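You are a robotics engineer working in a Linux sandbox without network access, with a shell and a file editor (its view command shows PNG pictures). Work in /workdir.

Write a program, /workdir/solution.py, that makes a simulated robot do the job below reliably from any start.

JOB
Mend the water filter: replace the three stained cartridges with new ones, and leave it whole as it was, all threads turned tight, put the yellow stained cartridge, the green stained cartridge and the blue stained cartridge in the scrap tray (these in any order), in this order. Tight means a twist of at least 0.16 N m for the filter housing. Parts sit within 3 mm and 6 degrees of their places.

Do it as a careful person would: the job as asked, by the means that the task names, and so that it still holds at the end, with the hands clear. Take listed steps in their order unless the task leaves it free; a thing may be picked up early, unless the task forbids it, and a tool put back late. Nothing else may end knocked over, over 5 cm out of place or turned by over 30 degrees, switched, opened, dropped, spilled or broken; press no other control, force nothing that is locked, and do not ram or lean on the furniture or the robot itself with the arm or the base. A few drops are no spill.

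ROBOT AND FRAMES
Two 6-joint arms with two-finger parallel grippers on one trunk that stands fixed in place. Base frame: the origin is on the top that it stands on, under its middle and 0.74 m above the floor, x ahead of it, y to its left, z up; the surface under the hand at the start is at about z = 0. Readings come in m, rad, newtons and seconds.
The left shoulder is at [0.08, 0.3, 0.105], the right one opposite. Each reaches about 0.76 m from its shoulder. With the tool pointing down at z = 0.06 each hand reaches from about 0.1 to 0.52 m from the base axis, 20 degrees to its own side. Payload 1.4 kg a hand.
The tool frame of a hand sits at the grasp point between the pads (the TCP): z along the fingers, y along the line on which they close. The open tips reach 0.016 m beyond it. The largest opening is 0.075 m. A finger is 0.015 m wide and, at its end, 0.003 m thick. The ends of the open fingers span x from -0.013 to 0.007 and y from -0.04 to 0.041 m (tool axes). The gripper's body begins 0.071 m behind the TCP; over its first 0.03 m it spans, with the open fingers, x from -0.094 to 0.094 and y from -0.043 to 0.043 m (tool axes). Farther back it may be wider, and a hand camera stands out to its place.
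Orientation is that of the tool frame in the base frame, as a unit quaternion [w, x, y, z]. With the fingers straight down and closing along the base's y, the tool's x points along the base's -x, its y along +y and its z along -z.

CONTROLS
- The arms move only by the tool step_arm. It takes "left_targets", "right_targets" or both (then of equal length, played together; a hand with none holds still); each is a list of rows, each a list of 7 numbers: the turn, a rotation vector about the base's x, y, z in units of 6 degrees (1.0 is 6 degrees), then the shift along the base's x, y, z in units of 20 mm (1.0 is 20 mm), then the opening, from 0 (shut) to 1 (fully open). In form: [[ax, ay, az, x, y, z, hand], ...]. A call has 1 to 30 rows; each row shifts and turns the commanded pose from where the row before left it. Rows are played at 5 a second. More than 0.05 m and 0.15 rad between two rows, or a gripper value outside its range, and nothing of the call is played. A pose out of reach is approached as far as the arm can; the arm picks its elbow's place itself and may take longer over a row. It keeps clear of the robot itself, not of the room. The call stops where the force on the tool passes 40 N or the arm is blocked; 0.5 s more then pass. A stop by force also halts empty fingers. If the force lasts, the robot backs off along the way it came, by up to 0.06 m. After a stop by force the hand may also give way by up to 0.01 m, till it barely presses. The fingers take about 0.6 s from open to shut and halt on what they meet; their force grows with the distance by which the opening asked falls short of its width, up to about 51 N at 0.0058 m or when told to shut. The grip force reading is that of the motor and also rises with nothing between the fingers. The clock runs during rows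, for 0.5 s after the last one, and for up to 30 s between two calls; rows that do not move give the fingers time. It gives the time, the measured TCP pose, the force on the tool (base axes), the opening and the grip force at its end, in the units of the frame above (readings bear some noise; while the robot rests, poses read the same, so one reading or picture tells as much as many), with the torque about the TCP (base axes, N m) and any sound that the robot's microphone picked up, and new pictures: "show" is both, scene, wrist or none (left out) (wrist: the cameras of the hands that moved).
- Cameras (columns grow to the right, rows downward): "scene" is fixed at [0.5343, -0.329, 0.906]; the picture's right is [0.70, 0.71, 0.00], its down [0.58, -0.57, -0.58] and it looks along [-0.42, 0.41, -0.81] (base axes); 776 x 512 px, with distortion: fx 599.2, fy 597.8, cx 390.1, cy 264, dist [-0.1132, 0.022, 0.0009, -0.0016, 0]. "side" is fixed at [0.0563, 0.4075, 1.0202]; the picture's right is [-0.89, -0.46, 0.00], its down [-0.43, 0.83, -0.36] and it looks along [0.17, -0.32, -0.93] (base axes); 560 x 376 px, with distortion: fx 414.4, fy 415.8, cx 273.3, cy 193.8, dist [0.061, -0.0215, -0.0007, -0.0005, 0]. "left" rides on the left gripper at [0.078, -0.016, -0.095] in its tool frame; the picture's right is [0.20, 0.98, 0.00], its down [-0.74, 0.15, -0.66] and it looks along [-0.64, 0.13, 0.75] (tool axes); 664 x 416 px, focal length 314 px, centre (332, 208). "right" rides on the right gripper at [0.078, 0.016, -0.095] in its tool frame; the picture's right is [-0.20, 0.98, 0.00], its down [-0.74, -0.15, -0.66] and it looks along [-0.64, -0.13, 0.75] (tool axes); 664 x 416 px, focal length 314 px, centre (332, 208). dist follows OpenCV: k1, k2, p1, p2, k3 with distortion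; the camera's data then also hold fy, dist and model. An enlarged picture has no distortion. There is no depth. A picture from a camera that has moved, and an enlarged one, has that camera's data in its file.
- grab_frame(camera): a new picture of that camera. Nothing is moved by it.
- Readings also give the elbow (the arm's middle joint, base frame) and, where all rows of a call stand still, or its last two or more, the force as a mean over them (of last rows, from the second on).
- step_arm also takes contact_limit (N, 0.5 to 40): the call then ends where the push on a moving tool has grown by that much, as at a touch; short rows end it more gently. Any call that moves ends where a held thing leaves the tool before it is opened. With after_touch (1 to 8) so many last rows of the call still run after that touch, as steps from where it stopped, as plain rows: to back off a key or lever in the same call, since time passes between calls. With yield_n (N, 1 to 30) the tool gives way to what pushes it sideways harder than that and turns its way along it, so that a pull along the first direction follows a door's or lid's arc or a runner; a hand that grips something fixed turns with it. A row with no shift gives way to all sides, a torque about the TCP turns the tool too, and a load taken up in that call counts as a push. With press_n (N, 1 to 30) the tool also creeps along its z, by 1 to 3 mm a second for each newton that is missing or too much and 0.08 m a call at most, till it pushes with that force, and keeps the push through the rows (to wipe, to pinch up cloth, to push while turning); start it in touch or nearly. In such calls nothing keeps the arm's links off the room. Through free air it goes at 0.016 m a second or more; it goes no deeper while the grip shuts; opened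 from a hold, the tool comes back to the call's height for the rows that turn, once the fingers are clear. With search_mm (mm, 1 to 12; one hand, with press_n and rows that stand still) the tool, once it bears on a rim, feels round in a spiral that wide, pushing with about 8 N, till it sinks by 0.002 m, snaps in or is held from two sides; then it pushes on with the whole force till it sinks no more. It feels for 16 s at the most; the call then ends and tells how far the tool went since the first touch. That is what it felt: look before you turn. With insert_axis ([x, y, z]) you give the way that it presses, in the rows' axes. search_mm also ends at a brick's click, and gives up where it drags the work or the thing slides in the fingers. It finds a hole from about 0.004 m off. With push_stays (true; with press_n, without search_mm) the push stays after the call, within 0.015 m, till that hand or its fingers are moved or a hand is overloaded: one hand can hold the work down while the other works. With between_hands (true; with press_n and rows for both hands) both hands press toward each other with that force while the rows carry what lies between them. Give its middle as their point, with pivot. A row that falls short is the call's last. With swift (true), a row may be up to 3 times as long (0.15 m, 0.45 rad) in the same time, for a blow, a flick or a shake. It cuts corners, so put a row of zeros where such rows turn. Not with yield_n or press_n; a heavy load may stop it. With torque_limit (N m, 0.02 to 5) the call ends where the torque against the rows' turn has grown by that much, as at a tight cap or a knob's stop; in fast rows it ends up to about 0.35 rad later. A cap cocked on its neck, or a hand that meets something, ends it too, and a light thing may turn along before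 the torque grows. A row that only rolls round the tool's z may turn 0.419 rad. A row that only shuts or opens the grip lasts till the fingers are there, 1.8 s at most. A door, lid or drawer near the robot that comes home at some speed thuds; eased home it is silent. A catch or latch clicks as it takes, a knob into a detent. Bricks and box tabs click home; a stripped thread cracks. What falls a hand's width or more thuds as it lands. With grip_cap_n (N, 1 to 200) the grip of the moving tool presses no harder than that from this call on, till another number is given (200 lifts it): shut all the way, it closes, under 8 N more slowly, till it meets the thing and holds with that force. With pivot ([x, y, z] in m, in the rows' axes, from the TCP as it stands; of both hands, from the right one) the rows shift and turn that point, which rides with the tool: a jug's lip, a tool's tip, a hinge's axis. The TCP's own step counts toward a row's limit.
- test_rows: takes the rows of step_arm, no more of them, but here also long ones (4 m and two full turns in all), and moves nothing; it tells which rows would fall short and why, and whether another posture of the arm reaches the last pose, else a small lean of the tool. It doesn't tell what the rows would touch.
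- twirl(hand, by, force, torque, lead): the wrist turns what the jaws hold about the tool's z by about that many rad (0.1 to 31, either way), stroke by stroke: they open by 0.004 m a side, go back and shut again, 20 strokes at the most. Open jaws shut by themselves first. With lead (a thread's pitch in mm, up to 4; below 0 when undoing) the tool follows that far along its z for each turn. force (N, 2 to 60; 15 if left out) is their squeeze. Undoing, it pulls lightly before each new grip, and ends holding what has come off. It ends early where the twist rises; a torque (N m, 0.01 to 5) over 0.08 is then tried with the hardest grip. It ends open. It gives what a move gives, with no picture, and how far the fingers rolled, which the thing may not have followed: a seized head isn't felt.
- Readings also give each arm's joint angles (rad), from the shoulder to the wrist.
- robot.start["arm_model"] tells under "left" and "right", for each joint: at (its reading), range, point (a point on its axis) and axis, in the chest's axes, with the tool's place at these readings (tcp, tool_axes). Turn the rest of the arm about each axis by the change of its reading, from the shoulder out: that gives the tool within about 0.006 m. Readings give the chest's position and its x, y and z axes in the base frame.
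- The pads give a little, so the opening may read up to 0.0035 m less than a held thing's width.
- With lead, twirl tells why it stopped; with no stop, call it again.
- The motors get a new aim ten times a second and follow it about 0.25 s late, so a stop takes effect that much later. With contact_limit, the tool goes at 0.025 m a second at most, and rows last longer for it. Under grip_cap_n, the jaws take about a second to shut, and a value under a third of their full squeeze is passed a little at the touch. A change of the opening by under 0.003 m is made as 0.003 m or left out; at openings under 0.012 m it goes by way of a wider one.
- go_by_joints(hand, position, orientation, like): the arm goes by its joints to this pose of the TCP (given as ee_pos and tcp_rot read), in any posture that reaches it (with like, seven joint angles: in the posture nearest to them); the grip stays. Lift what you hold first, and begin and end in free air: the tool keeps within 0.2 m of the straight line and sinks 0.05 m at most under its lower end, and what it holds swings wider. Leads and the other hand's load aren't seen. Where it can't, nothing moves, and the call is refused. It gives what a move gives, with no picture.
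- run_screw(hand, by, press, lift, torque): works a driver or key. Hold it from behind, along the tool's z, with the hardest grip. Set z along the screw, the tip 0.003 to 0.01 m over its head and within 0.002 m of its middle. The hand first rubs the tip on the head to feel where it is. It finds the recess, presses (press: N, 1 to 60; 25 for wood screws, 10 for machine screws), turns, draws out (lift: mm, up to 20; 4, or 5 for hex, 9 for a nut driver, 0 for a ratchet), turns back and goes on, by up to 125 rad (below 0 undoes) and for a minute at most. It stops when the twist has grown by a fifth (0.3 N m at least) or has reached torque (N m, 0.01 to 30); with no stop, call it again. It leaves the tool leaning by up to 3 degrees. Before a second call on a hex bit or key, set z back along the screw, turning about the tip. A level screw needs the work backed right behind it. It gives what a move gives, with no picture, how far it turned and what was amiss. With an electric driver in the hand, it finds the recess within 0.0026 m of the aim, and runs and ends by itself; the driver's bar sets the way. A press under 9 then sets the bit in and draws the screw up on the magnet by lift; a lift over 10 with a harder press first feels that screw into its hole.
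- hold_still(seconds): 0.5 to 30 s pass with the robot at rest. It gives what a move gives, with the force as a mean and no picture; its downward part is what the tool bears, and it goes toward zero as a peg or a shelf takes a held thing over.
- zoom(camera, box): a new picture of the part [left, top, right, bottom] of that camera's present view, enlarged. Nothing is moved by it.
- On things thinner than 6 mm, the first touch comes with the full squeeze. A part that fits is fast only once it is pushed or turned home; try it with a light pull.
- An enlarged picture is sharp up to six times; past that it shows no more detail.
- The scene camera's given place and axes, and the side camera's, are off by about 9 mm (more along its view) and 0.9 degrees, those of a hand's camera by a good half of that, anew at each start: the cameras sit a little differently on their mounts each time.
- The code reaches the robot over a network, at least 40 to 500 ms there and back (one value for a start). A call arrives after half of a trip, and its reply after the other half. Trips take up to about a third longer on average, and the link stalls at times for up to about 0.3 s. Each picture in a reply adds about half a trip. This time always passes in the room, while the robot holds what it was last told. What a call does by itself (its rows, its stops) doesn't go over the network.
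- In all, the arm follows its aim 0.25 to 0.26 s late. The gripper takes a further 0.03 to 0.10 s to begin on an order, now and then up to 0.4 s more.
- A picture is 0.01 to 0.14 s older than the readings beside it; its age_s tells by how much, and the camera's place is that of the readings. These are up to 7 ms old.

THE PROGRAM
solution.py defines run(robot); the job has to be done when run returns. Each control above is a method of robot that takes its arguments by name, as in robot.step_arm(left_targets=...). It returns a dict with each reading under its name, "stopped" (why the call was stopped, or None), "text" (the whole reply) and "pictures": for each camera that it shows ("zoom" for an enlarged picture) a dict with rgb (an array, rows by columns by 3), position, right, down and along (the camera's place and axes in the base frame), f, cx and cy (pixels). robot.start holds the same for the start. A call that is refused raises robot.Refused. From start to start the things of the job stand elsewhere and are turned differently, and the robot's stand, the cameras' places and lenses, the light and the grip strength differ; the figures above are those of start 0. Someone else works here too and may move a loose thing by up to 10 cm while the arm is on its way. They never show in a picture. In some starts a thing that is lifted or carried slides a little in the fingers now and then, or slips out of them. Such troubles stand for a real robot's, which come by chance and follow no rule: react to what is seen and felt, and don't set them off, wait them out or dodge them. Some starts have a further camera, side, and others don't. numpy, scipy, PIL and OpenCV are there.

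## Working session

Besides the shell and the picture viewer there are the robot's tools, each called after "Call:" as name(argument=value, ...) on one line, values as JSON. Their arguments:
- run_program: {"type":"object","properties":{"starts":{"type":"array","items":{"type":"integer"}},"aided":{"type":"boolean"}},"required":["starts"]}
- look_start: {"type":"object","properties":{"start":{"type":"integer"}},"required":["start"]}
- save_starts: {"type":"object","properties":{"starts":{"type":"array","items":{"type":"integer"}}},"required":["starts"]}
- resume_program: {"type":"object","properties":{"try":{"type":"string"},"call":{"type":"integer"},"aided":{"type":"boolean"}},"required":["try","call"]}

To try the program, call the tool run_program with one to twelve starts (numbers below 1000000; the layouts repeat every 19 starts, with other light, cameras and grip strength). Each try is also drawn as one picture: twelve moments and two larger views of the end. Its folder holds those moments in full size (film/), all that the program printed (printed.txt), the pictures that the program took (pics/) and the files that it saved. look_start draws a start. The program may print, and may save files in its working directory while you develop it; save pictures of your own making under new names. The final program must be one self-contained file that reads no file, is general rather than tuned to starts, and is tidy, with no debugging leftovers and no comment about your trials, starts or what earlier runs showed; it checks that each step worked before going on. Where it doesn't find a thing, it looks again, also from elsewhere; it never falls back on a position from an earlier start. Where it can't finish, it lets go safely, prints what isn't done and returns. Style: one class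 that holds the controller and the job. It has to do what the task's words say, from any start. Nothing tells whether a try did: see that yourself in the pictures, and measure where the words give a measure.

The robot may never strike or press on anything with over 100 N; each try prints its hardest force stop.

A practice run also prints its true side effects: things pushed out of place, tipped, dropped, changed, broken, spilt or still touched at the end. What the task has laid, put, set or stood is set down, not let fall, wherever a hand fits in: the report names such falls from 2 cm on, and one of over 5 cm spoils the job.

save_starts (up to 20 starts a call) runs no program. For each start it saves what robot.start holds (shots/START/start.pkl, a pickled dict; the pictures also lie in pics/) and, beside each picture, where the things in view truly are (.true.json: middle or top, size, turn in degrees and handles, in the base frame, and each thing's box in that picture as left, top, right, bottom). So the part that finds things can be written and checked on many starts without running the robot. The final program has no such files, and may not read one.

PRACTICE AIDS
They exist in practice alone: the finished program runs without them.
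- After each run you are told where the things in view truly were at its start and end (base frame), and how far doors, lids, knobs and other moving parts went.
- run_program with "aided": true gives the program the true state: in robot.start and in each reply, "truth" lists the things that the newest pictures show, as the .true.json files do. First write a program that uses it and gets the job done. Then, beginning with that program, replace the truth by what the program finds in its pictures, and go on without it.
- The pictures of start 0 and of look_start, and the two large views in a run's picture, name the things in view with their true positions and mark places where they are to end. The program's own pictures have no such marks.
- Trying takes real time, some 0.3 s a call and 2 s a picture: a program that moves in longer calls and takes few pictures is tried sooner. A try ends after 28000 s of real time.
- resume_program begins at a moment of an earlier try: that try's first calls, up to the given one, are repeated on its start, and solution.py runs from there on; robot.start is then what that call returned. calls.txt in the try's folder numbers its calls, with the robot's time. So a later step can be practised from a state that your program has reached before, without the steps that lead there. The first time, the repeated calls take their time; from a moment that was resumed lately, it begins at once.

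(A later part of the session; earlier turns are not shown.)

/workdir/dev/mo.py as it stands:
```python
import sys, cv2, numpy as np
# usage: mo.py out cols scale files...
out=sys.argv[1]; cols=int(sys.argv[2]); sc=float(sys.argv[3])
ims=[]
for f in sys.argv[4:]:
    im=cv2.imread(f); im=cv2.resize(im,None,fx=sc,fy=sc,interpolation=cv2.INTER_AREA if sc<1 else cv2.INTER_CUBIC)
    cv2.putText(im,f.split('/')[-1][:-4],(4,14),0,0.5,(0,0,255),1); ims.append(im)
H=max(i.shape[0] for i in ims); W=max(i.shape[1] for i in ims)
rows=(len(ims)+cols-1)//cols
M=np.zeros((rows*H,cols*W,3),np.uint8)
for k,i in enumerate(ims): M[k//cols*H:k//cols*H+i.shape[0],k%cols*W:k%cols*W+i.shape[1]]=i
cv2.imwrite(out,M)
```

```bash
cd /workdir; cat $(ls -d runs/* | tail -1)/log.txt | cut -c1-190
```

```text
  46 ---- t=101 real=88 cpu=1
  46 > unscrew the housing of the blue station
  46  > inspect left the housing of the blue station .
  47   travel l [260.4  29.8 141.7] az -18 tilt 8 e=[-0.5  1.7 -0.2] clr 34
  48     fit n6 w0 edges 340 share 0.88 score 0.98 d=[-0.9 -0.4  0. ] cam [ 0.   0.  -0.3] [ 0.1 -0.1  0. ]
  48    = filter True [346.3  89.   34. ] 89.3
  48    fit n1 w0 edges 93 share 0.90 score 0.99 d=[ 0.2 -0.1 -0.1] cam [-0.  0.  0.] [ 0.  0. -0.]
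  48   = the housing of the blue station station seated True foot [345.5  -6.1  33.9] tilt 0.1 off [ 0.2 -0.1 -0.1] TRUE [345.  -3.  93.] tilt 0 yaw -90.0 d=[ 0.5 -3.1 -0.1]
  49  travel l [345.4  -6.1 188.9] az -75 tilt 25 e=[0.8 0.9 1.9] clr 24
  50  line l [345.5  -6.1 138.9] e=[ 0.1  1.5 -6.1] er=[ 0.7  0.7 -0.1] F=[ 3.4 -3.6  1.4] M=[13.  2.  6.] gap=75.0 gf=0
  51  = grip F=[ 3.1 -5.5  1.8] M=[ 30. -21.  11.] gap=57.0 gf=29
  52  line l [345.5  -6.1 139.9] e=[-0.3  0.4 -5. ] er=[ 0.2  0.7 -0.1] F=[-2.6  3.4 -0.1] M=[-7. 11. -9.] gap=57.0 gf=29
  54  line l [345.5  -6.1 139.2] e=[0.6 0.8 0.9] er=[-0.2 -0.2  0. ] F=[-5.7  3.8 -3.4] M=[-1. -4.  9.] gap=75.0 gf=0
  55  = grip F=[-5.2  3.   0.7] M=[  4. -29.   6.] gap=56.8 gf=29
  56  line l [345.5  -6.1 140.2] e=[-0.9  0.2  0.3] er=[ 0.1 -0.1 -0.7] F=[-2.3  4.2 -0.4] M=[  4.   0. -13.] gap=56.8 gf=30
  58  line l [345.5  -6.1 139.6] e=[0.  0.2 0.6] er=[-0.1 -0.1 -0.1] F=[-5.1  3.8 -3.1] M=[  1. -10.   7.] gap=74.8 gf=0
  59  = grip F=[-3.9  2.1 -0.3] M=[  6. -23.   9.] gap=57.1 gf=30
  60  line l [345.5  -6.1 140.6] e=[-0.8 -0.2 -0.6] er=[ 0.2  0.2 -0.4] F=[-4.3  4.7  1.3] M=[ -6. -11. -10.] gap=57.1 gf=29
  62  line l [345.5  -6.1 140. ] e=[ 0.8 -0.8  1. ] er=[-0.3 -0.2  0.2] F=[-5.6  3.3 -3.4] M=[-4. -9.  4.] gap=75.0 gf=0
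  63  = grip F=[-4.8  1.7  0.2] M=[  2. -29.  10.] gap=56.8 gf=29
  64  line l [345.5  -6.1 141. ] e=[ 0.2 -0.2 -0.5] er=[-0.1  0.1 -0.1] F=[-3.1  4.6 -0.6] M=[-12.  15. -10.] gap=56.8 gf=29
  66  line l [345.5  -6.1 140.4] e=[-0.5 -0.8 -0.6] er=[-0.2  0.   0.1] F=[-4.6  3.  -3.2] M=[  1. -10.  11.] gap=74.8 gf=0
  67  = grip F=[-4.8  1.8 -0.5] M=[  6. -35.  10.] gap=57.1 gf=28
  68  line l [345.5  -6.1 141.4] e=[ 0.3 -0.1 -0.9] er=[ 0.2  0.3 -0.2] F=[-3.1  5.1  0.3] M=[-19.   1. -14.] gap=57.1 gf=29
  70  line l [345.5  -6.1 140.7] e=[-1.1 -0.  -0.5] er=[ 0.2  0.3 -0.1] F=[-5.3  4.2 -3.1] M=[-3. -9. 13.] gap=75.0 gf=0
  71  = grip F=[-5.5  3.  -0.2] M=[ -2. -35.   8.] gap=56.9 gf=28
  72  line l [345.5  -6.1 141.7] e=[-0.1  0.3  0.1] er=[ 0.1  0.2 -0.2] F=[-2.5  3.9 -0.6] M=[  1.   5. -10.] gap=56.9 gf=29
  74  line l [345.5  -6.1 141.1] e=[1.  0.4 0.7] er=[-0.   0.   0.1] F=[-4.7  3.5 -3.1] M=[ 0. -9.  5.] gap=74.9 gf=0
  75  = grip F=[-4.   2.2  0.4] M=[  1. -10.   2.] gap=57.0 gf=30
  76  line l [345.5  -6.1 142.1] e=[-0.7 -0.6 -0.3] er=[-0.1  0.  -0.3] F=[-2.6  5.   1. ] M=[-13.  13. -11.] gap=57.0 gf=30
  78  line l [345.5  -6.1 141.5] e=[ 0.8 -0.5  0.7] er=[-0.3 -0.3 -0.1] F=[-4.7  2.6 -2.7] M=[-5. -9. 11.] gap=75.0 gf=0
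  79  = grip F=[-5.2  3.2  0. ] M=[ -3. -33.  12.] gap=57.1 gf=29
  80  line l [345.5  -6.1 142.5] e=[ 0.1 -0.5  0.4] er=[ 0.1 -0.2 -0.6] F=[-2.9  5.   0.5] M=[  6.   1. -11.] gap=57.1 gf=28
  82  line l [345.5  -6.1 141.9] e=[-1.5 -0.9 -0.8] er=[ 0.1  0.2 -0.1] F=[-4.9  4.7 -3.2] M=[-2. -7.  9.] gap=75.0 gf=0
  83  = grip F=[-3.5  1.6 -0.8] M=[  6. -48.  10.] gap=56.9 gf=30
  84  line l [345.5  -6.1 142.9] e=[-0.6 -0.5 -1.6] er=[ 0.3  0.3 -0.4] F=[-2.7  4.4  0.4] M=[ -6.   9. -12.] gap=56.9 gf=30
  86  line l [345.5  -6.1 142.2] e=[-0.1  1.7  0.5] er=[-0.1 -0.2 -0.1] F=[-5.2  3.3 -3.1] M=[-1. -6.  9.] gap=74.9 gf=0
  87  = grip F=[-6.2  1.9  0.3] M=[ -2. -33.  10.] gap=57.0 gf=29
  88  line l [345.5  -6.1 143.2] e=[-1.2  0.6  0.5] er=[ 0.2 -0.1 -0.8] F=[-4.2  3.8  0.4] M=[ 11.  -4. -15.] gap=57.0 gf=29
  90  line l [345.5  -6.1 142.6] e=[-0.2  0.9 -1.1] er=[ 0.4  0.2 -0.1] F=[-4.6  3.  -2.2] M=[  0. -10.  11.] gap=75.0 gf=0
  91  = grip F=[-4.8  2.1  0.9] M=[  6. -23.   4.] gap=56.9 gf=29
  92  line l [345.5  -6.1 143.6] e=[-0.7  0.2 -1.1] er=[ 0.3  0.6 -0.5] F=[-4.   5.9 -0.4] M=[-23. -11. -12.] gap=56.9 gf=29
  94  line l [345.5  -6.1 143. ] e=[-0.4  0.6 -0.3] er=[ 0.1 -0.2  0.2] F=[-4.5  4.  -2.8] M=[ 1. -8. 10.] gap=74.9 gf=0
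  95  = grip F=[-5.7  3.1  0.6] M=[  3. -40.   8.] gap=57.0 gf=30
  96  line l [345.5  -6.1 144. ] e=[-0.8  0.4 -1.8] er=[ 0.5  0.2 -0.5] F=[-2.   4.6  0.2] M=[  3.   6. -12.] gap=57.0 gf=29
  98  line l [345.5  -6.1 143.4] e=[-0.3 -0.3 -0.5] er=[ 0.   0.3 -0. ] F=[-6.   3.2 -3.4] M=[  1. -10.   8.] gap=75.0 gf=0
  99  = grip F=[-5.   2.8 -1.2] M=[  3. -21.   7.] gap=56.9 gf=28
 100  line l [345.5  -6.1 144.4] e=[-0.  -0.1 -1.5] er=[ 0.1  0.3 -0.4] F=[-2.9  4.1  0.7] M=[  0.   3. -19.] gap=56.9 gf=29
 102  line l [345.5  -6.1 143.7] e=[ 0.7 -0.3  0.4] er=[-0.  -0.1 -0.2] F=[-5.2  3.1 -4. ] M=[ 0. -9. 11.] gap=74.9 gf=0
 103  = grip F=[-3.6  3.2  0.3] M=[  1. -19.   8.] gap=57.0 gf=29
 104  line l [345.5  -6.1 144.7] e=[-0.3 -0.8  0. ] er=[ 0.1  0.1 -0.4] F=[-2.8  5.8  0.2] M=[ -1.   8. -10.] gap=57.0 gf=28
 106  line l [345.5  -6.1 144.1] e=[ 0.3  0.7 -0.4] er=[ 0.1 -0.1  0.1] F=[-4.9  3.7 -4.2] M=[  0. -10.   5.] gap=75.0 gf=0
 107  = grip F=[-4.4  0.5  0.3] M=[  8. -28.   5.] gap=56.9 gf=29
 108  line l [345.5  -6.1 145.1] e=[-0.6  0.3 -0.7] er=[ 0.3 -0.1 -0.7] F=[-3.5  4.   0.4] M=[ 15.   3. -12.] gap=56.9 gf=29
 110  line l [345.5  -6.1 144.5] e=[ 0.2 -0.2 -0.7] er=[-0.   0.1  0.2] F=[-5.   3.2 -4. ] M=[ 0. -8.  7.] gap=74.9 gf=0
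 111  = grip F=[-4.6  1.9  0.1] M=[  3. -22.  11.] gap=57.0 gf=29
 112  line l [345.5  -6.1 145.5] e=[ 0.6  0.4 -0.7] er=[-0.2  0.3 -0.2] F=[-3.1  4.6 -0.1] M=[-11.  -3.  -8.] gap=57.0 gf=30
 114  line l [345.5  -6.1 144.9] e=[-1.6 -0.4  0.6] er=[-0. -0. -0.] F=[-5.4  3.2 -3.4] M=[-1. -8.  8.] gap=75.0 gf=0
 115  = grip F=[-4.3  2.3 -0.6] M=[ -1. -11.  10.] gap=56.9 gf=25
 116  line l [345.5  -6.1 145.9] e=[-0.5  1.1 -0.9] er=[-0.1  0.2 -0.3] F=[-3.9  4.5 -0.1] M=[-15.  -7. -12.] gap=56.9 gf=25
 118  line l [345.5  -6.1 145.2] e=[ 0.9 -0.1  0.4] er=[ 0.  -0.1 -0.1] F=[-5.9  3.1 -2.8] M=[-3. -8. 14.] gap=74.9 gf=0
 119  = grip F=[-3.3  1.8  0.4] M=[ -1. -11.   6.] gap=57.0 gf=29
 120  line l [345.5  -6.1 146.2] e=[-0.   0.2 -1.1] er=[ 0.2  0.3 -0.2] F=[-4.2  5.1 -4.2] M=[-10.  -2.  -8.] gap=57.0 gf=30
 122  line l [345.5  -6.1 145.3] e=[ 0.6  0.9 -0.2] er=[-0.3 -0.   0.1] F=[-5.7  3.6 -2.4] M=[  1. -11.   7.] gap=75.0 gf=0
 123  = grip F=[-3.6  3.4  0.5] M=[-2. -6.  6.] gap=56.8 gf=26
 124  line l [345.5  -6.1 146.3] e=[-0.1  0.2 -0.4] er=[ 0.1  0.2 -0.1] F=[-3.2  4.8  0.4] M=[-10.  -4.  -6.] gap=56.8 gf=25
 126  line l [345.5  -6.1 145.3] e=[-0.5 -1.1 -0.6] er=[-0.1  0.2  0.1] F=[-4.9  3.1 -2.9] M=[ 2. -9.  6.] gap=74.8 gf=0
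 127  = grip F=[-5.6  3.5  0.5] M=[-1. -9.  6.] gap=57.0 gf=29
 128  line l [345.5  -6.1 146.3] e=[ 0.3  0.2 -1.4] er=[ 0.   0.4 -0.3] F=[-2.9  4.6 -3.6] M=[-10.  -1.  -8.] gap=57.0 gf=30
 130  line l [345.9  -5.2 194.8] e=[0.2 0.4 0.4] er=[ 0.1 -0.2 -0.1] F=[-3.8  5.  -4.1] M=[-10.  -6.  -9.] gap=75.0 gf=0
 130 ---- t=265 real=333 cpu=3
 130 > park the housing of the blue station station
 132  = plan (0.73,left,0.52,part[175. 100.   0.])
 132  > pick left the housing of the blue station 0.52
 132   > inspect left the housing of the blue station .
 133    travel l [241.   57.4 178.5] az -27 tilt 20 e=[-0.8 -0.5  0.1] clr 48
 134      fit n5 w0 edges 286 share 0.90 score 0.95 d=[ 0.4 -0.8  0. ] cam [-0.   0.  -0.1] [ 0.  -0.1  0. ]
 134     = filter True [346.7  88.2  34. ] 89.3
 134     fit n1 w0 edges 91 share 0.89 score 1.00 d=[-0.3  0.8  0. ] cam [ 0.  -0.1  0. ] [-0. -0. -0.]
 134    = the housing of the blue station station seated True foot [345.5  -6.1  40.3] tilt 0.0 off [-0.1  0.7  6.3] TRUE [345.  -3.  99.] tilt 0 yaw 96.0 d=[ 0.5 -3.1  0.3]
 135   travel l [345.5  -6.1 246. ] az -45 tilt 30 e=[-1.5  0.6 -0.4] clr 69
 136   line l [345.6  -6.2 145.3] e=[ 0.4 -0.7 -3.2] er=[ 0.6  0.5 -0.3] F=[ 3.2 -4.9  2.5] M=[11.  8.  9.] gap=75.0 gf=0
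 137   = grip F=[ 2.9 -5.   1.9] M=[9. 3. 2.] gap=56.9 gf=29
 138   line l [345.6  -6.2 246. ] e=[-1.4  3.9 -3.1] er=[ 0.7  0.7 -0. ] F=[-4.9  4.3 -5.5] M=[-7. -4. -7.] gap=56.9 gf=29
 138  > set_down left part[175. 100.   0.] table
 139   travel l [174.9 100.2 161.3] az -60 tilt 29 e=[-2.6  3.6 -0.3] clr 58
 140    fit n1 w0 edges 66 share 0.93 score 1.00 d=[-0.5  0.2 -1.6] cam [-0. -0.  0.] [-0. -0. -0.]
 140   = load True grip [-0.9  0.4 -2. ] tilt 29.5 0.4 TRUE [171. 106. 117.] tilt 0 yaw 81.0 d=[ 1.4 -2.2  0.1]
 141   line l [174.8  99.6 114.8] e=[-2.   1.5 -2.9] er=[ 0.9  0.4 -0. ] F=[0.5 0.5 1.5] M=[4. 8. 5.] gap=56.9 gf=29
 142   line l [174.8  99.6  98.8] e=[ 0.5 -0.7  4.9] er=[-0.4 -0.4 -0.4] F=[-0.9 -1.2  4.5] M=[16. 11.  5.] gap=56.9 gf=29
 142   > release left rec table
 144    line l [174.8  99.6 162.8] e=[ 1.8 -0.3  0.8] er=[-0.2  0.1  0.3] F=[-1.4  2.1 -3.2] M=[ -7. -13.  -2.] gap=74.9 gf=0
 144    > inspect left the housing of the blue station .
 145     travel l [140.1 163.8 156.5] az -51 tilt 17 e=[0.2 2.9 2.4] clr 33
 146       fit n1 w1 edges 22 share 0.20 score 0.54 d=[  5.9 -19.8   0. ] cam [-0.   0.1 -0. ] [0. 0. 0.]
 146       fit n1 w1 edges 106 share 0.92 score 0.55 d=[-2.8  8.5  0.1] cam [ 0.  -0.  -0.4] [ 0.1  0.1 -0. ]
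 147     travel l [181.8 134.4 152.7] az -98 tilt 16 e=[ 1.9 -4.4  2.1] clr 25
 148       fit n1 w1 edges 4 share 0.19 score 0.37 d=[-8.   8.2 -0. ] cam [ 0. -0.  0.] [-0. -0. -0.]
 148       fit n1 w1 edges 13 share 0.17 score 0.32 d=[22.1  4.2  0. ] cam [-0.1 -0.  -0. ] [ 0.  0. -0.]
 149     travel l [143.3 107.4 155.9] az -7 tilt 12 e=[-0.3 -0.3  0.8] clr 25
 150       fit n1 w1 edges 23 share 0.20 score 0.75 d=[2.4 5.8 0. ] cam [-0. -0. -0.] [-0.  0. -0.]
 150       fit n1 w1 edges 24 share 0.21 score 0.72 d=[ 13.4 -13.1   0. ] cam [-0.  0. -0.] [-0.  0.  0.]
 150 PRINT Setback: the housing of the blue station is not where it was.
 150 > free_hands
 151 ---- t=304 real=377 cpu=5
 151 > find_things
 153  travel l [151.8 514.3 234.4] az 66 tilt 27 e=[-0.4  2.4  1.2] clr 90
 156   fit n1 w1 edges 14 share 0.13 score 0.69 d=[-0.5 -5.7  0. ] cam [ 0.   0.2 -0.2] [-0. -0. -0.]
 157   fit n1 w1 edges 14 share 0.12 score 0.74 d=[ 0.3  2.2 -0. ] cam [-0.  -0.1  0.2] [-0.  0.  0.]
 158   fit n1 w1 edges 3 share 0.03 score 0.70 d=[-2.7  9.4 -0. ] cam [ 0.1 -0.4  0.4] [-0.1 -0.   0. ]
 159  travel l [277.5 379.8 234.4] az 21 tilt 27 e=[0.4 4.  2.9] clr 90
 160  travel r [ 270.2 -377.1  226.5] az -22 tilt 23 e=[ 0.2 -1.  -2.8] clr 79
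 163   fit n1 w1 edges 12 share 0.11 score 0.75 d=[-1.2 -0.1 -0. ] cam [0.  0.  0.7] [ 0.1 -0.  -0. ]
 164   fit n1 w1 edges 13 share 0.11 score 0.75 d=[-0.2  2.3 -0. ] cam [ 0.  -0.1  0.4] [-0.   0.1 -0. ]
 165   fit n1 w1 edges 15 share 0.15 score 0.73 d=[-4.3  1.8 -0. ] cam [ 0.2 -0.1  0.1] [ 0. -0.  0.]
 166  travel l [-12.3 527.  234.4] az 106 tilt 27 e=[-1.6 -6.9  1.6] clr 90
 167  travel r [   4.3 -509.7  226.5] az -107 tilt 23 e=[-1.9 -1.7  8. ] clr 79
 170   fit n1 w1 edges 7 share 0.06 score 0.71 d=[ 3.4 -0.6 -0. ] cam [-0.1  0.   0.1] [-0.   0.1 -0. ]
 171   fit n1 w1 edges 12 share 0.10 score 0.78 d=[-0.7 -2.  -0. ] cam [0.  0.1 0.2] [-0.  0. -0.]
 172   fit n1 w1 edges 19 share 0.17 score 0.81 d=[ 3.3 -5.6 -0. ] cam [-0.1  0.2  0.6] [ 0.1 -0.1  0. ]
 172 PRINT Setback: the housing of the blue station was not found.
 172 > free_hands
 172 ---- t=335 real=420 cpu=12
 172 > find_things
 173  travel l [151.8 514.3 234.4] az 66 tilt 27 e=[ 1.2  4.8 -0.6] clr 90
 174  travel r [ 154.3 -499.2  226.5] az -67 tilt 23 e=[ 0.2  0.1 -1.6] clr 79
 177   fit n1 w1 edges 19 share 0.18 score 0.77 d=[-0.6  5.  -0. ] cam [ 0.  -0.2  0. ] [ 0.1  0.2 -0. ]
 178   fit n1 w1 edges 12 share 0.10 score 0.75 d=[-0.   2.4 -0. ] cam [ 0.  -0.1  0.3] [-0.   0.1 -0. ]
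 179   fit n1 w1 edges 3 share 0.03 score 0.72 d=[ 0.6 -9.2  0. ] cam [-0.   0.4 -0.2] [ 0.1  0.  -0. ]
 180  travel l [277.5 379.8 234.4] az 21 tilt 27 e=[ 1.9 -2.7 -0. ] clr 90
 181  travel r [ 270.2 -377.1  226.5] az -22 tilt 23 e=[-1.   1.7 -1.8] clr 79
 184   fit n1 w1 edges 16 share 0.15 score 0.71 d=[ 0.1 -8.4  0. ] cam [-0.   0.3 -0.1] [0. 0. 0.]
 185   fit n1 w1 edges 9 share 0.12 score 0.74 d=[-2.3  4.4 -0. ] cam [ 0.1 -0.2  0.3] [-0.   0.1 -0. ]
 186   fit n1 w1 edges 15 share 0.15 score 0.74 d=[-4.2  1.8 -0. ] cam [ 0.2 -0.1  0.1] [ 0.  -0.1  0. ]
 187  travel l [-12.3 527.  234.4] az 106 tilt 27 e=[ 2.2 -7.9 -2.1] clr 90
 188  travel r [   4.3 -509.7  226.5] az -107 tilt 23 e=[-2.1 -5.8  3.6] clr 79
 191   fit n1 w1 edges 5 share 0.04 score 0.73 d=[ 1.8 -1.2 -0. ] cam [-0.1  0.   0.2] [-0.  0. -0.]
 192   fit n1 w1 edges 22 share 0.20 score 0.74 d=[-2.8 -0.8 -0. ] cam [0.1 0.  0.9] [ 0.1  0.  -0. ]
 193   fit n1 w1 edges 10 share 0.09 score 0.76 d=[ 0.1 -1.5 -0. ] cam [-0.   0.1  0.2] [ 0. -0. -0.]
 193 PRINT Setback: the housing of the blue station was not found.
 193 > free_hands
 193 ---- t=367 real=465 cpu=19
 193 > find_things
 194  travel l [151.8 514.3 234.4] az 66 tilt 27 e=[ 1.8  1.4 -2.6] clr 90
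 195  travel r [ 154.3 -499.2  226.5] az -67 tilt 23 e=[-1.3  1.  -1. ] clr 79
 198   fit n1 w1 edges 18 share 0.17 score 0.60 d=[ 0.5 -8.1  0. ] cam [-0.   0.3 -0.4] [-0.  0.  0.]
 199   fit n1 w1 edges 14 share 0.12 score 0.74 d=[ 0.8  3.6 -0. ] cam [-0.  -0.1  0.5] [-0.  0.  0.]
 200   fit n1 w1 edges 4 share 0.03 score 0.69 d=[-1.2 -2.5 -0. ] cam [0.  0.1 0.1] [ 0. -0.  0.]
 201  travel l [277.5 379.8 234.4] az 21 tilt 27 e=[ 4.7 -3.6  1.5] clr 90
 202  travel r [ 270.2 -377.1  226.5] az -22 tilt 23 e=[-1.6  1.7 -2.6] clr 79
 205   fit n1 w1 edges 20 share 0.19 score 0.77 d=[-2.9  1.5  0. ] cam [ 0.1 -0.1 -0.1] [ 0.1  0.1 -0. ]
 206   fit n1 w1 edges 13 share 0.16 score 0.76 d=[1.6 1.6 0. ] cam [-0.1 -0.1 -0. ] [ 0. -0.  0.]
 207   fit n1 w1 edges 14 share 0.14 score 0.75 d=[-4.6 -0.5 -0. ] cam [0.2 0.  0.2] [-0. -0.  0.]
 208  travel l [-12.3 527.  234.4] az 106 tilt 27 e=[ 1.  -5.7 -1.3] clr 90
 209  travel r [   4.3 -509.7  226.5] az -107 tilt 23 e=[-2.4 -4.3  7. ] clr 79
 212   fit n1 w1 edges 15 share 0.14 score 0.65 d=[-2.5 -0.8 -0. ] cam [0.1 0.  0.1] [ 0.1  0.1 -0. ]
 213   fit n1 w1 edges 7 share 0.06 score 0.71 d=[ 2.2  1.4 -0. ] cam [-0.1 -0.1  0.1] [-0.  0. -0.]
 214   fit n1 w1 edges 12 share 0.10 score 0.76 d=[ 2.5 -2.1 -0. ] cam [-0.1  0.1  0.4] [-0.   0.1  0. ]
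 214 PRINT Setback: the housing of the blue station was not found.
 214 > free_hands
 214 ---- t=399 real=507 cpu=26
 214 > find_things
 215  travel l [151.8 514.3 234.4] az 66 tilt 27 e=[ 0.2  2.9 -2.3] clr 90
 216  travel r [ 154.3 -499.2  226.5] az -67 tilt 23 e=[0.4 1.3 2.1] clr 79
 219   fit n1 w1 edges 18 share 0.17 score 0.81 d=[-0.9 -1.4  0. ] cam [ 0.   0.1 -0.4] [-0. -0. -0.]
 220   fit n1 w1 edges 10 share 0.09 score 0.76 d=[-1.5 -1.8  0. ] cam [ 0.1  0.1 -0.2] [-0.   0.1 -0. ]
 221   fit n1 w1 edges 4 share 0.03 score 0.71 d=[-2.9 11.1 -0. ] cam [ 0.1 -0.4  0.5] [-0.1 -0.   0. ]
 222  travel l [277.5 379.8 234.4] az 21 tilt 27 e=[ 3.  -4.1  3.3] clr 90
 223  travel r [ 270.2 -377.1  226.5] az -22 tilt 23 e=[-3.6  1.  -5.6] clr 79
 226   fit n1 w1 edges 20 share 0.17 score 0.82 d=[ -1.4 -13.1  -0. ] cam [0.1 0.5 0.1] [ 0.1 -0.1 -0. ]
 227   fit n1 w1 edges 12 share 0.11 score 0.77 d=[-0.6 -3.9 -0. ] cam [0.  0.2 0.5] [ 0.   0.1 -0. ]
 228   fit n1 w1 edges 12 share 0.12 score 0.74 d=[-4.7  0.9  0. ] cam [ 0.2 -0.  -0. ] [-0.1 -0.   0. ]
 229  travel l [-12.3 527.  234.4] az 106 tilt 27 e=[ 1.7 -9.   1.5] clr 90
 230  travel r [   4.3 -509.7  226.5] az -107 tilt 23 e=[-2.4 -3.4  2.5] clr 79
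 233   fit n1 w1 edges 5 share 0.04 score 0.73 d=[ 2.9  0.5 -0. ] cam [-0.1 -0.   0.2] [-0.  0. -0.]
 234   fit n1 w1 edges 13 share 0.12 score 0.69 d=[-1.8 -1.5 -0. ] cam [0.1 0.1 0.2] [ 0.   0.1 -0. ]
 235   fit n1 w1 edges 11 share 0.10 score 0.76 d=[ 0.8  0.7 -0. ] cam [-0.  -0.   0.6] [ 0. -0.  0.]
 235 PRINT Setback: the housing of the blue station was not found.
 235 > free_hands
 235 ---- t=430 real=547 cpu=32
 236 travel l [151.8 514.3 234.4] az 66 tilt 27 e=[ 1.4  0.8 -0.8] clr 90
 237 travel r [ 154.3 -499.2  226.5] az -67 tilt 23 e=[-0.5  1.9  0.6] clr 79
```

```bash
cd /workdir; F=runs/019_start0/fits; python dev/mo.py dev/v.png 3 0.65 $F/0140_0.jpg $F/0146_1.jpg $F/0148_0.jpg $F/0150_0.jpg $F/0156_0.jpg $F/0157_0.jpg
```

```text
(no output)
```

View /workdir/dev/v.png

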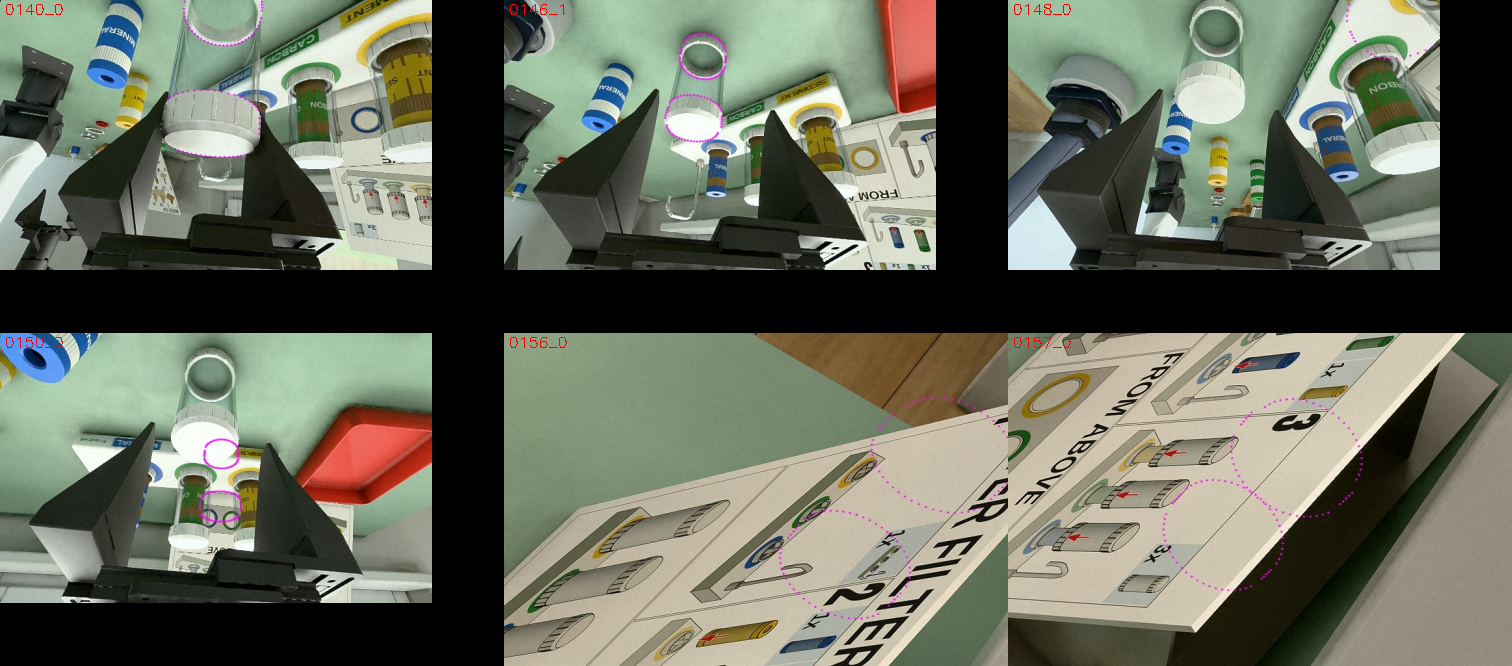

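```bash
cd /workdir && wc -l src/*.py dev/*.py && cat src/a_head.py
```

```text
   202 src/a_head.py
   434 src/b_vision.py
    67 src/c_room.py
   846 src/d_class.py
     6 dev/a1.py
    17 dev/a10.py
    15 dev/a11.py
    28 dev/a2.py
    16 dev/a3.py
    38 dev/a4.py
    30 dev/a5.py
    23 dev/a6.py
    26 dev/a7.py
    20 dev/a8.py
    11 dev/a9.py
   317 dev/b_vision_old.py
     7 dev/build.py
   157 dev/core.py
    46 dev/kin.py
    19 dev/kin0.py
    53 dev/lib.py
    12 dev/mo.py
    20 dev/mont.py
    19 dev/ov.py
    97 dev/shim.py
     7 dev/t_col.py
     9 dev/t_crop.py
    26 dev/t_det.py
    10 dev/t_lay.py
     6 dev/t_lay2.py
    15 dev/tri.py
   142 dev/vis.py
  2741 total
"""Renew the three cartridges of the water filter, then put the stained ones in the scrap tray.

Every part is a stack of coloured round bands. The fixed cameras find the parts roughly; the hand
cameras, calibrated on the filter itself, measure them again before each grasp and each insertion.
Lengths are in metres, angles in radians.
"""
from functools import partial
from itertools import product
from types import SimpleNamespace as Record

import cv2
import numpy as np
from scipy.optimize import least_squares
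from scipy.spatial.transform import Rotation

UP = np.array([0., 0., 1.])
DEG = np.pi / 180

# The arms.
SIDES = {'left': 1, 'right': -1}
JOINT_LOW = np.array([-2.583, -1.536, .42, -1.536, .035, -2.059])
JOINT_HIGH = np.array([3.019, 2.059, 3.054, 1.536, 3.107, 2.059])
TOOL_DOWN = np.diag([-1., 1., -1.])
WRIST_TO_TCP = np.array([-.044, 0, -.1663])
FULL_GAP = .075
FINGERTIP = np.array([.0065, 0, .016])
FRICTION_LAG = np.array([.010, .018, .023, .026, .019, .019])
BACKLASH = .0025
FLEX = np.array([.0015, .002, .004])
# Spread of the calibration: joint offsets, shift of the base, place and turn of the camera, flex.
MODEL_SPREAD = np.r_[np.array([2.5, 1.5, 1.5, 3, 3, 3]) * DEG, .03, .025, .015,
                     [.006] * 3, [.012] * 3, .001, .002, .003]

SPINS = np.arange(24) * 15 * DEG
TILTS = np.array([25, 30, 20, 35, 15, 40, 8, 45, 0, 52]) * DEG
REST_TURNS = np.array([65, 20, 105]) * DEG
TABLE_MIDDLE, TABLE_HALF = np.array([.25, 0, 0]), (.35, .55)

# How far a camera's given pose may be off: angle and distance.
FIXED_DOUBT, CORRECTED_DOUBT, CALIBRATED_DOUBT = (DEG, .012), (.3 * DEG, .003), (.15 * DEG, .0008)
# How far things may lie from where they are expected: three turns and three shifts.
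STILL = np.zeros(6)
ON_TABLE = np.array([.003, .003, .05, .015, .015, .0003])
ON_STATION = np.array([.06, .06, .001, .003, .003, .006])
IN_FINGERS = np.array([.02, .07, .02, .005, .001, .005])
ANYHOW = np.array([.15, .15, .15, .01, .01, .006])

# The filter and its parts.
COLOURS = ('blue', 'green', 'yellow')
STATION_PITCH = .095
DECK = .034
NECK_HEIGHT = .012
SPIGOT_HEIGHT = .02
THREAD_PITCH = .003
THREAD_TURN = 760 * DEG
THREAD_RISE = THREAD_PITCH * THREAD_TURN / (2 * np.pi)
TIGHT_TWIST = .42
CARTRIDGE_RADIUS, CARTRIDGE_LENGTH = .018, .095
HOUSING_RADIUS, HOUSING_LENGTH = .029, .118
SQUEEZE = .0044
TRAY_HALF, TRAY_RIM, TRAY_FLOOR = np.array([.1, .08]), .04, .004
# Base, tap, spout and leaflets as (centre, half size, rounding, lean), with x along the row.
FILTER_SOLIDS = [([-.027, 0, .017], [.165, .0525, .017], 0, 0),
                 ([-.167, -.021, .085], [0, 0, .085], .009, 0),
                 ([-.167, .013, .152], [0, .034, .018], .006, 0),
                 ([.23, -.165, .13], [.31, .04, .15], 0, .29),
                 ([-.8, -.165, .13], [.35, .04, .15], 0, .29)]
# Hue, its half width, and the least saturation.
HUES = {'yellow': (48, 9, .45), 'green': (135, 28, .38), 'blue': (212, 20, .42),
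        'red': (3, 12, .55), 'brown': (34, 10, .3)}


# ---------------------------------------------------------------- geometry

def unit(v):
    return v / np.maximum(np.linalg.norm(v, axis=-1, keepdims=True), 1e-12)


def ramp(x, zero, one):
    return np.clip((x - zero) / (one - zero), 0, 1)


def wrap(angle):
    return (angle + np.pi) % (2 * np.pi) - np.pi


def heading(angle):
    return np.stack([np.cos(angle), np.sin(angle), np.zeros_like(angle)], -1)


def turn(vector):
    return Rotation.from_rotvec(vector).as_matrix()


def turn_vector(matrix):
    return Rotation.from_matrix(matrix).as_rotvec()


def about(axis, angle):
    """Rotation matrices about a base axis (0, 1 or 2), for any array of angles."""
    i, j = (axis + 1) % 3, (axis + 2) % 3
    matrix = np.zeros(np.shape(angle) + (3, 3))
    matrix[..., axis, axis] = 1
    matrix[..., i, i] = matrix[..., j, j] = np.cos(angle)
    matrix[..., j, i] = np.sin(angle)
    matrix[..., i, j] = -np.sin(angle)
    return matrix


def attitude(azimuth, tilt):
    """Tool axes with the fingers leaning by tilt from straight down towards azimuth."""
    return about(2, azimuth) @ about(1, -np.asarray(tilt)) @ TOOL_DOWN


def frame(axis):
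    """Axes whose z is the given one and whose y is level."""
    return about(2, np.arctan2(axis[1], axis[0])) @ about(1, np.arccos(np.clip(axis[2], -1, 1)))


def grid(centre, half, step):
    x, y = (np.arange(-(h // step), h // step + 1) * step for h in np.broadcast_to(half, 2))
    return centre + np.stack(np.meshgrid(x, y, [0.], indexing='ij'), -1).reshape(-1, 3)


def eased(count):
    t = np.linspace(0, 1, count + 1)[1:]
    return .4 * t + .6 * t * t * (3 - 2 * t)


# ---------------------------------------------------------------- kinematics

def arm_base(side):
    return np.array([.06, side * .3, .105])


def forward(side, q):
    """TCP, tool axes and the places of shoulder, elbow and both wrist joints."""
    axes = about(2, -side * q[..., 0])
    joints = [arm_base(side) + axes @ [.02, 0, 0]]
    for angle, link in ((q[..., 1], [0, 0, .264]), (q[..., 2] - np.pi / 2, [.245, 0, .06]),
                        (q[..., 3] - np.pi / 2, [0, 0, -.074])):
        axes = axes @ about(1, angle)
        joints.append(joints[-1] + axes @ link)
    axes = axes @ about(0, side * (q[..., 4] - np.pi / 2)) @ about(2, side * q[..., 5])
    return joints[-1] + axes @ WRIST_TO_TCP, axes @ TOOL_DOWN, np.stack(joints, -2)


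def inverse(side, place, axes):
    """Joint angles for a pose of the TCP; a pose out of reach gives an elbow beyond its range."""
    axes = axes @ TOOL_DOWN
    wrist = place - axes @ WRIST_TO_TCP - arm_base(side)
    yaw = np.arctan2(wrist[..., 1], wrist[..., 0])
    local = about(2, -yaw) @ axes
    pitch = np.arctan2(local[..., 0, 2], local[..., 2, 2])
    lean = -np.arcsin(np.clip(local[..., 1, 2], -1, 1))
    roll = np.arctan2(local[..., 1, 0], local[..., 1, 1])
    out = np.hypot(wrist[..., 0], wrist[..., 1]) - .02 + .074 * np.sin(pitch)
    high = wrist[..., 2] + .074 * np.cos(pitch)
    upper, fore = .264, np.hypot(.245, .06)
    cosine = (out ** 2 + high ** 2 - upper ** 2 - fore ** 2) / (2 * upper * fore)
    bend = np.arccos(np.clip(cosine, -1, 1))
    shoulder = np.arctan2(out, high) - np.arctan2(fore * np.sin(bend), upper + fore * np.cos(bend))
    elbow = np.where(cosine < .98, bend + np.arctan2(.06, .245), -1)
    return np.stack([-side * yaw, shoulder, elbow, pitch + np.pi - shoulder - elbow,
                     np.pi / 2 + side * lean, side * roll], -1)


def joint_margin(q):
    return np.minimum(q - JOINT_LOW, JOINT_HIGH - q).min(-1)


def sag(side, q, flex):
    """How far the three pitch joints give under the weight of the links beyond them."""
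    _, axes, joints = forward(side, q)
    outward = heading(-side * q[..., 0])
    reach = (joints * outward[..., None, :]).sum(-1)
    hand = reach[..., 3] + .07 * (axes[..., 2] * outward).sum(-1)
    give = np.zeros(q.shape)
    mass, moment = 1.1, .4 * reach[..., 3] + .7 * hand
    for link, weight in ((2, .4), (1, 1.), (0, 1.3)):
        mass += weight
        moment = moment + weight * (reach[..., link] + reach[..., link + 1]) / 2
        give[..., link + 1] = flex[link] * 9.8 * (moment - mass * reach[..., link])
    return give


def true_pose(side, q, model):
    place, axes, joints = forward(side, q + model[:6] + sag(side, q, FLEX + model[15:]))
    return place + model[6:9], axes, joints + model[6:9]


def true_angles(side, place, axes, model):
    q = inverse(side, place - model[6:9], axes) - model[:6]
    return q - sag(side, q, FLEX + model[15:])


def camera_mount(side, model):
    """Place and axes of the hand camera in the tool frame."""
    along = unit(np.array([-.6431, .1333 * side, .7541]))
    right = unit(np.cross(along, UP))
    axes = np.column_stack([right, np.cross(along, right), along])
    return np.array([.0776, -.016 * side, -.0946]) + model[9:12], turn(model[12:15]) @ axes
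```

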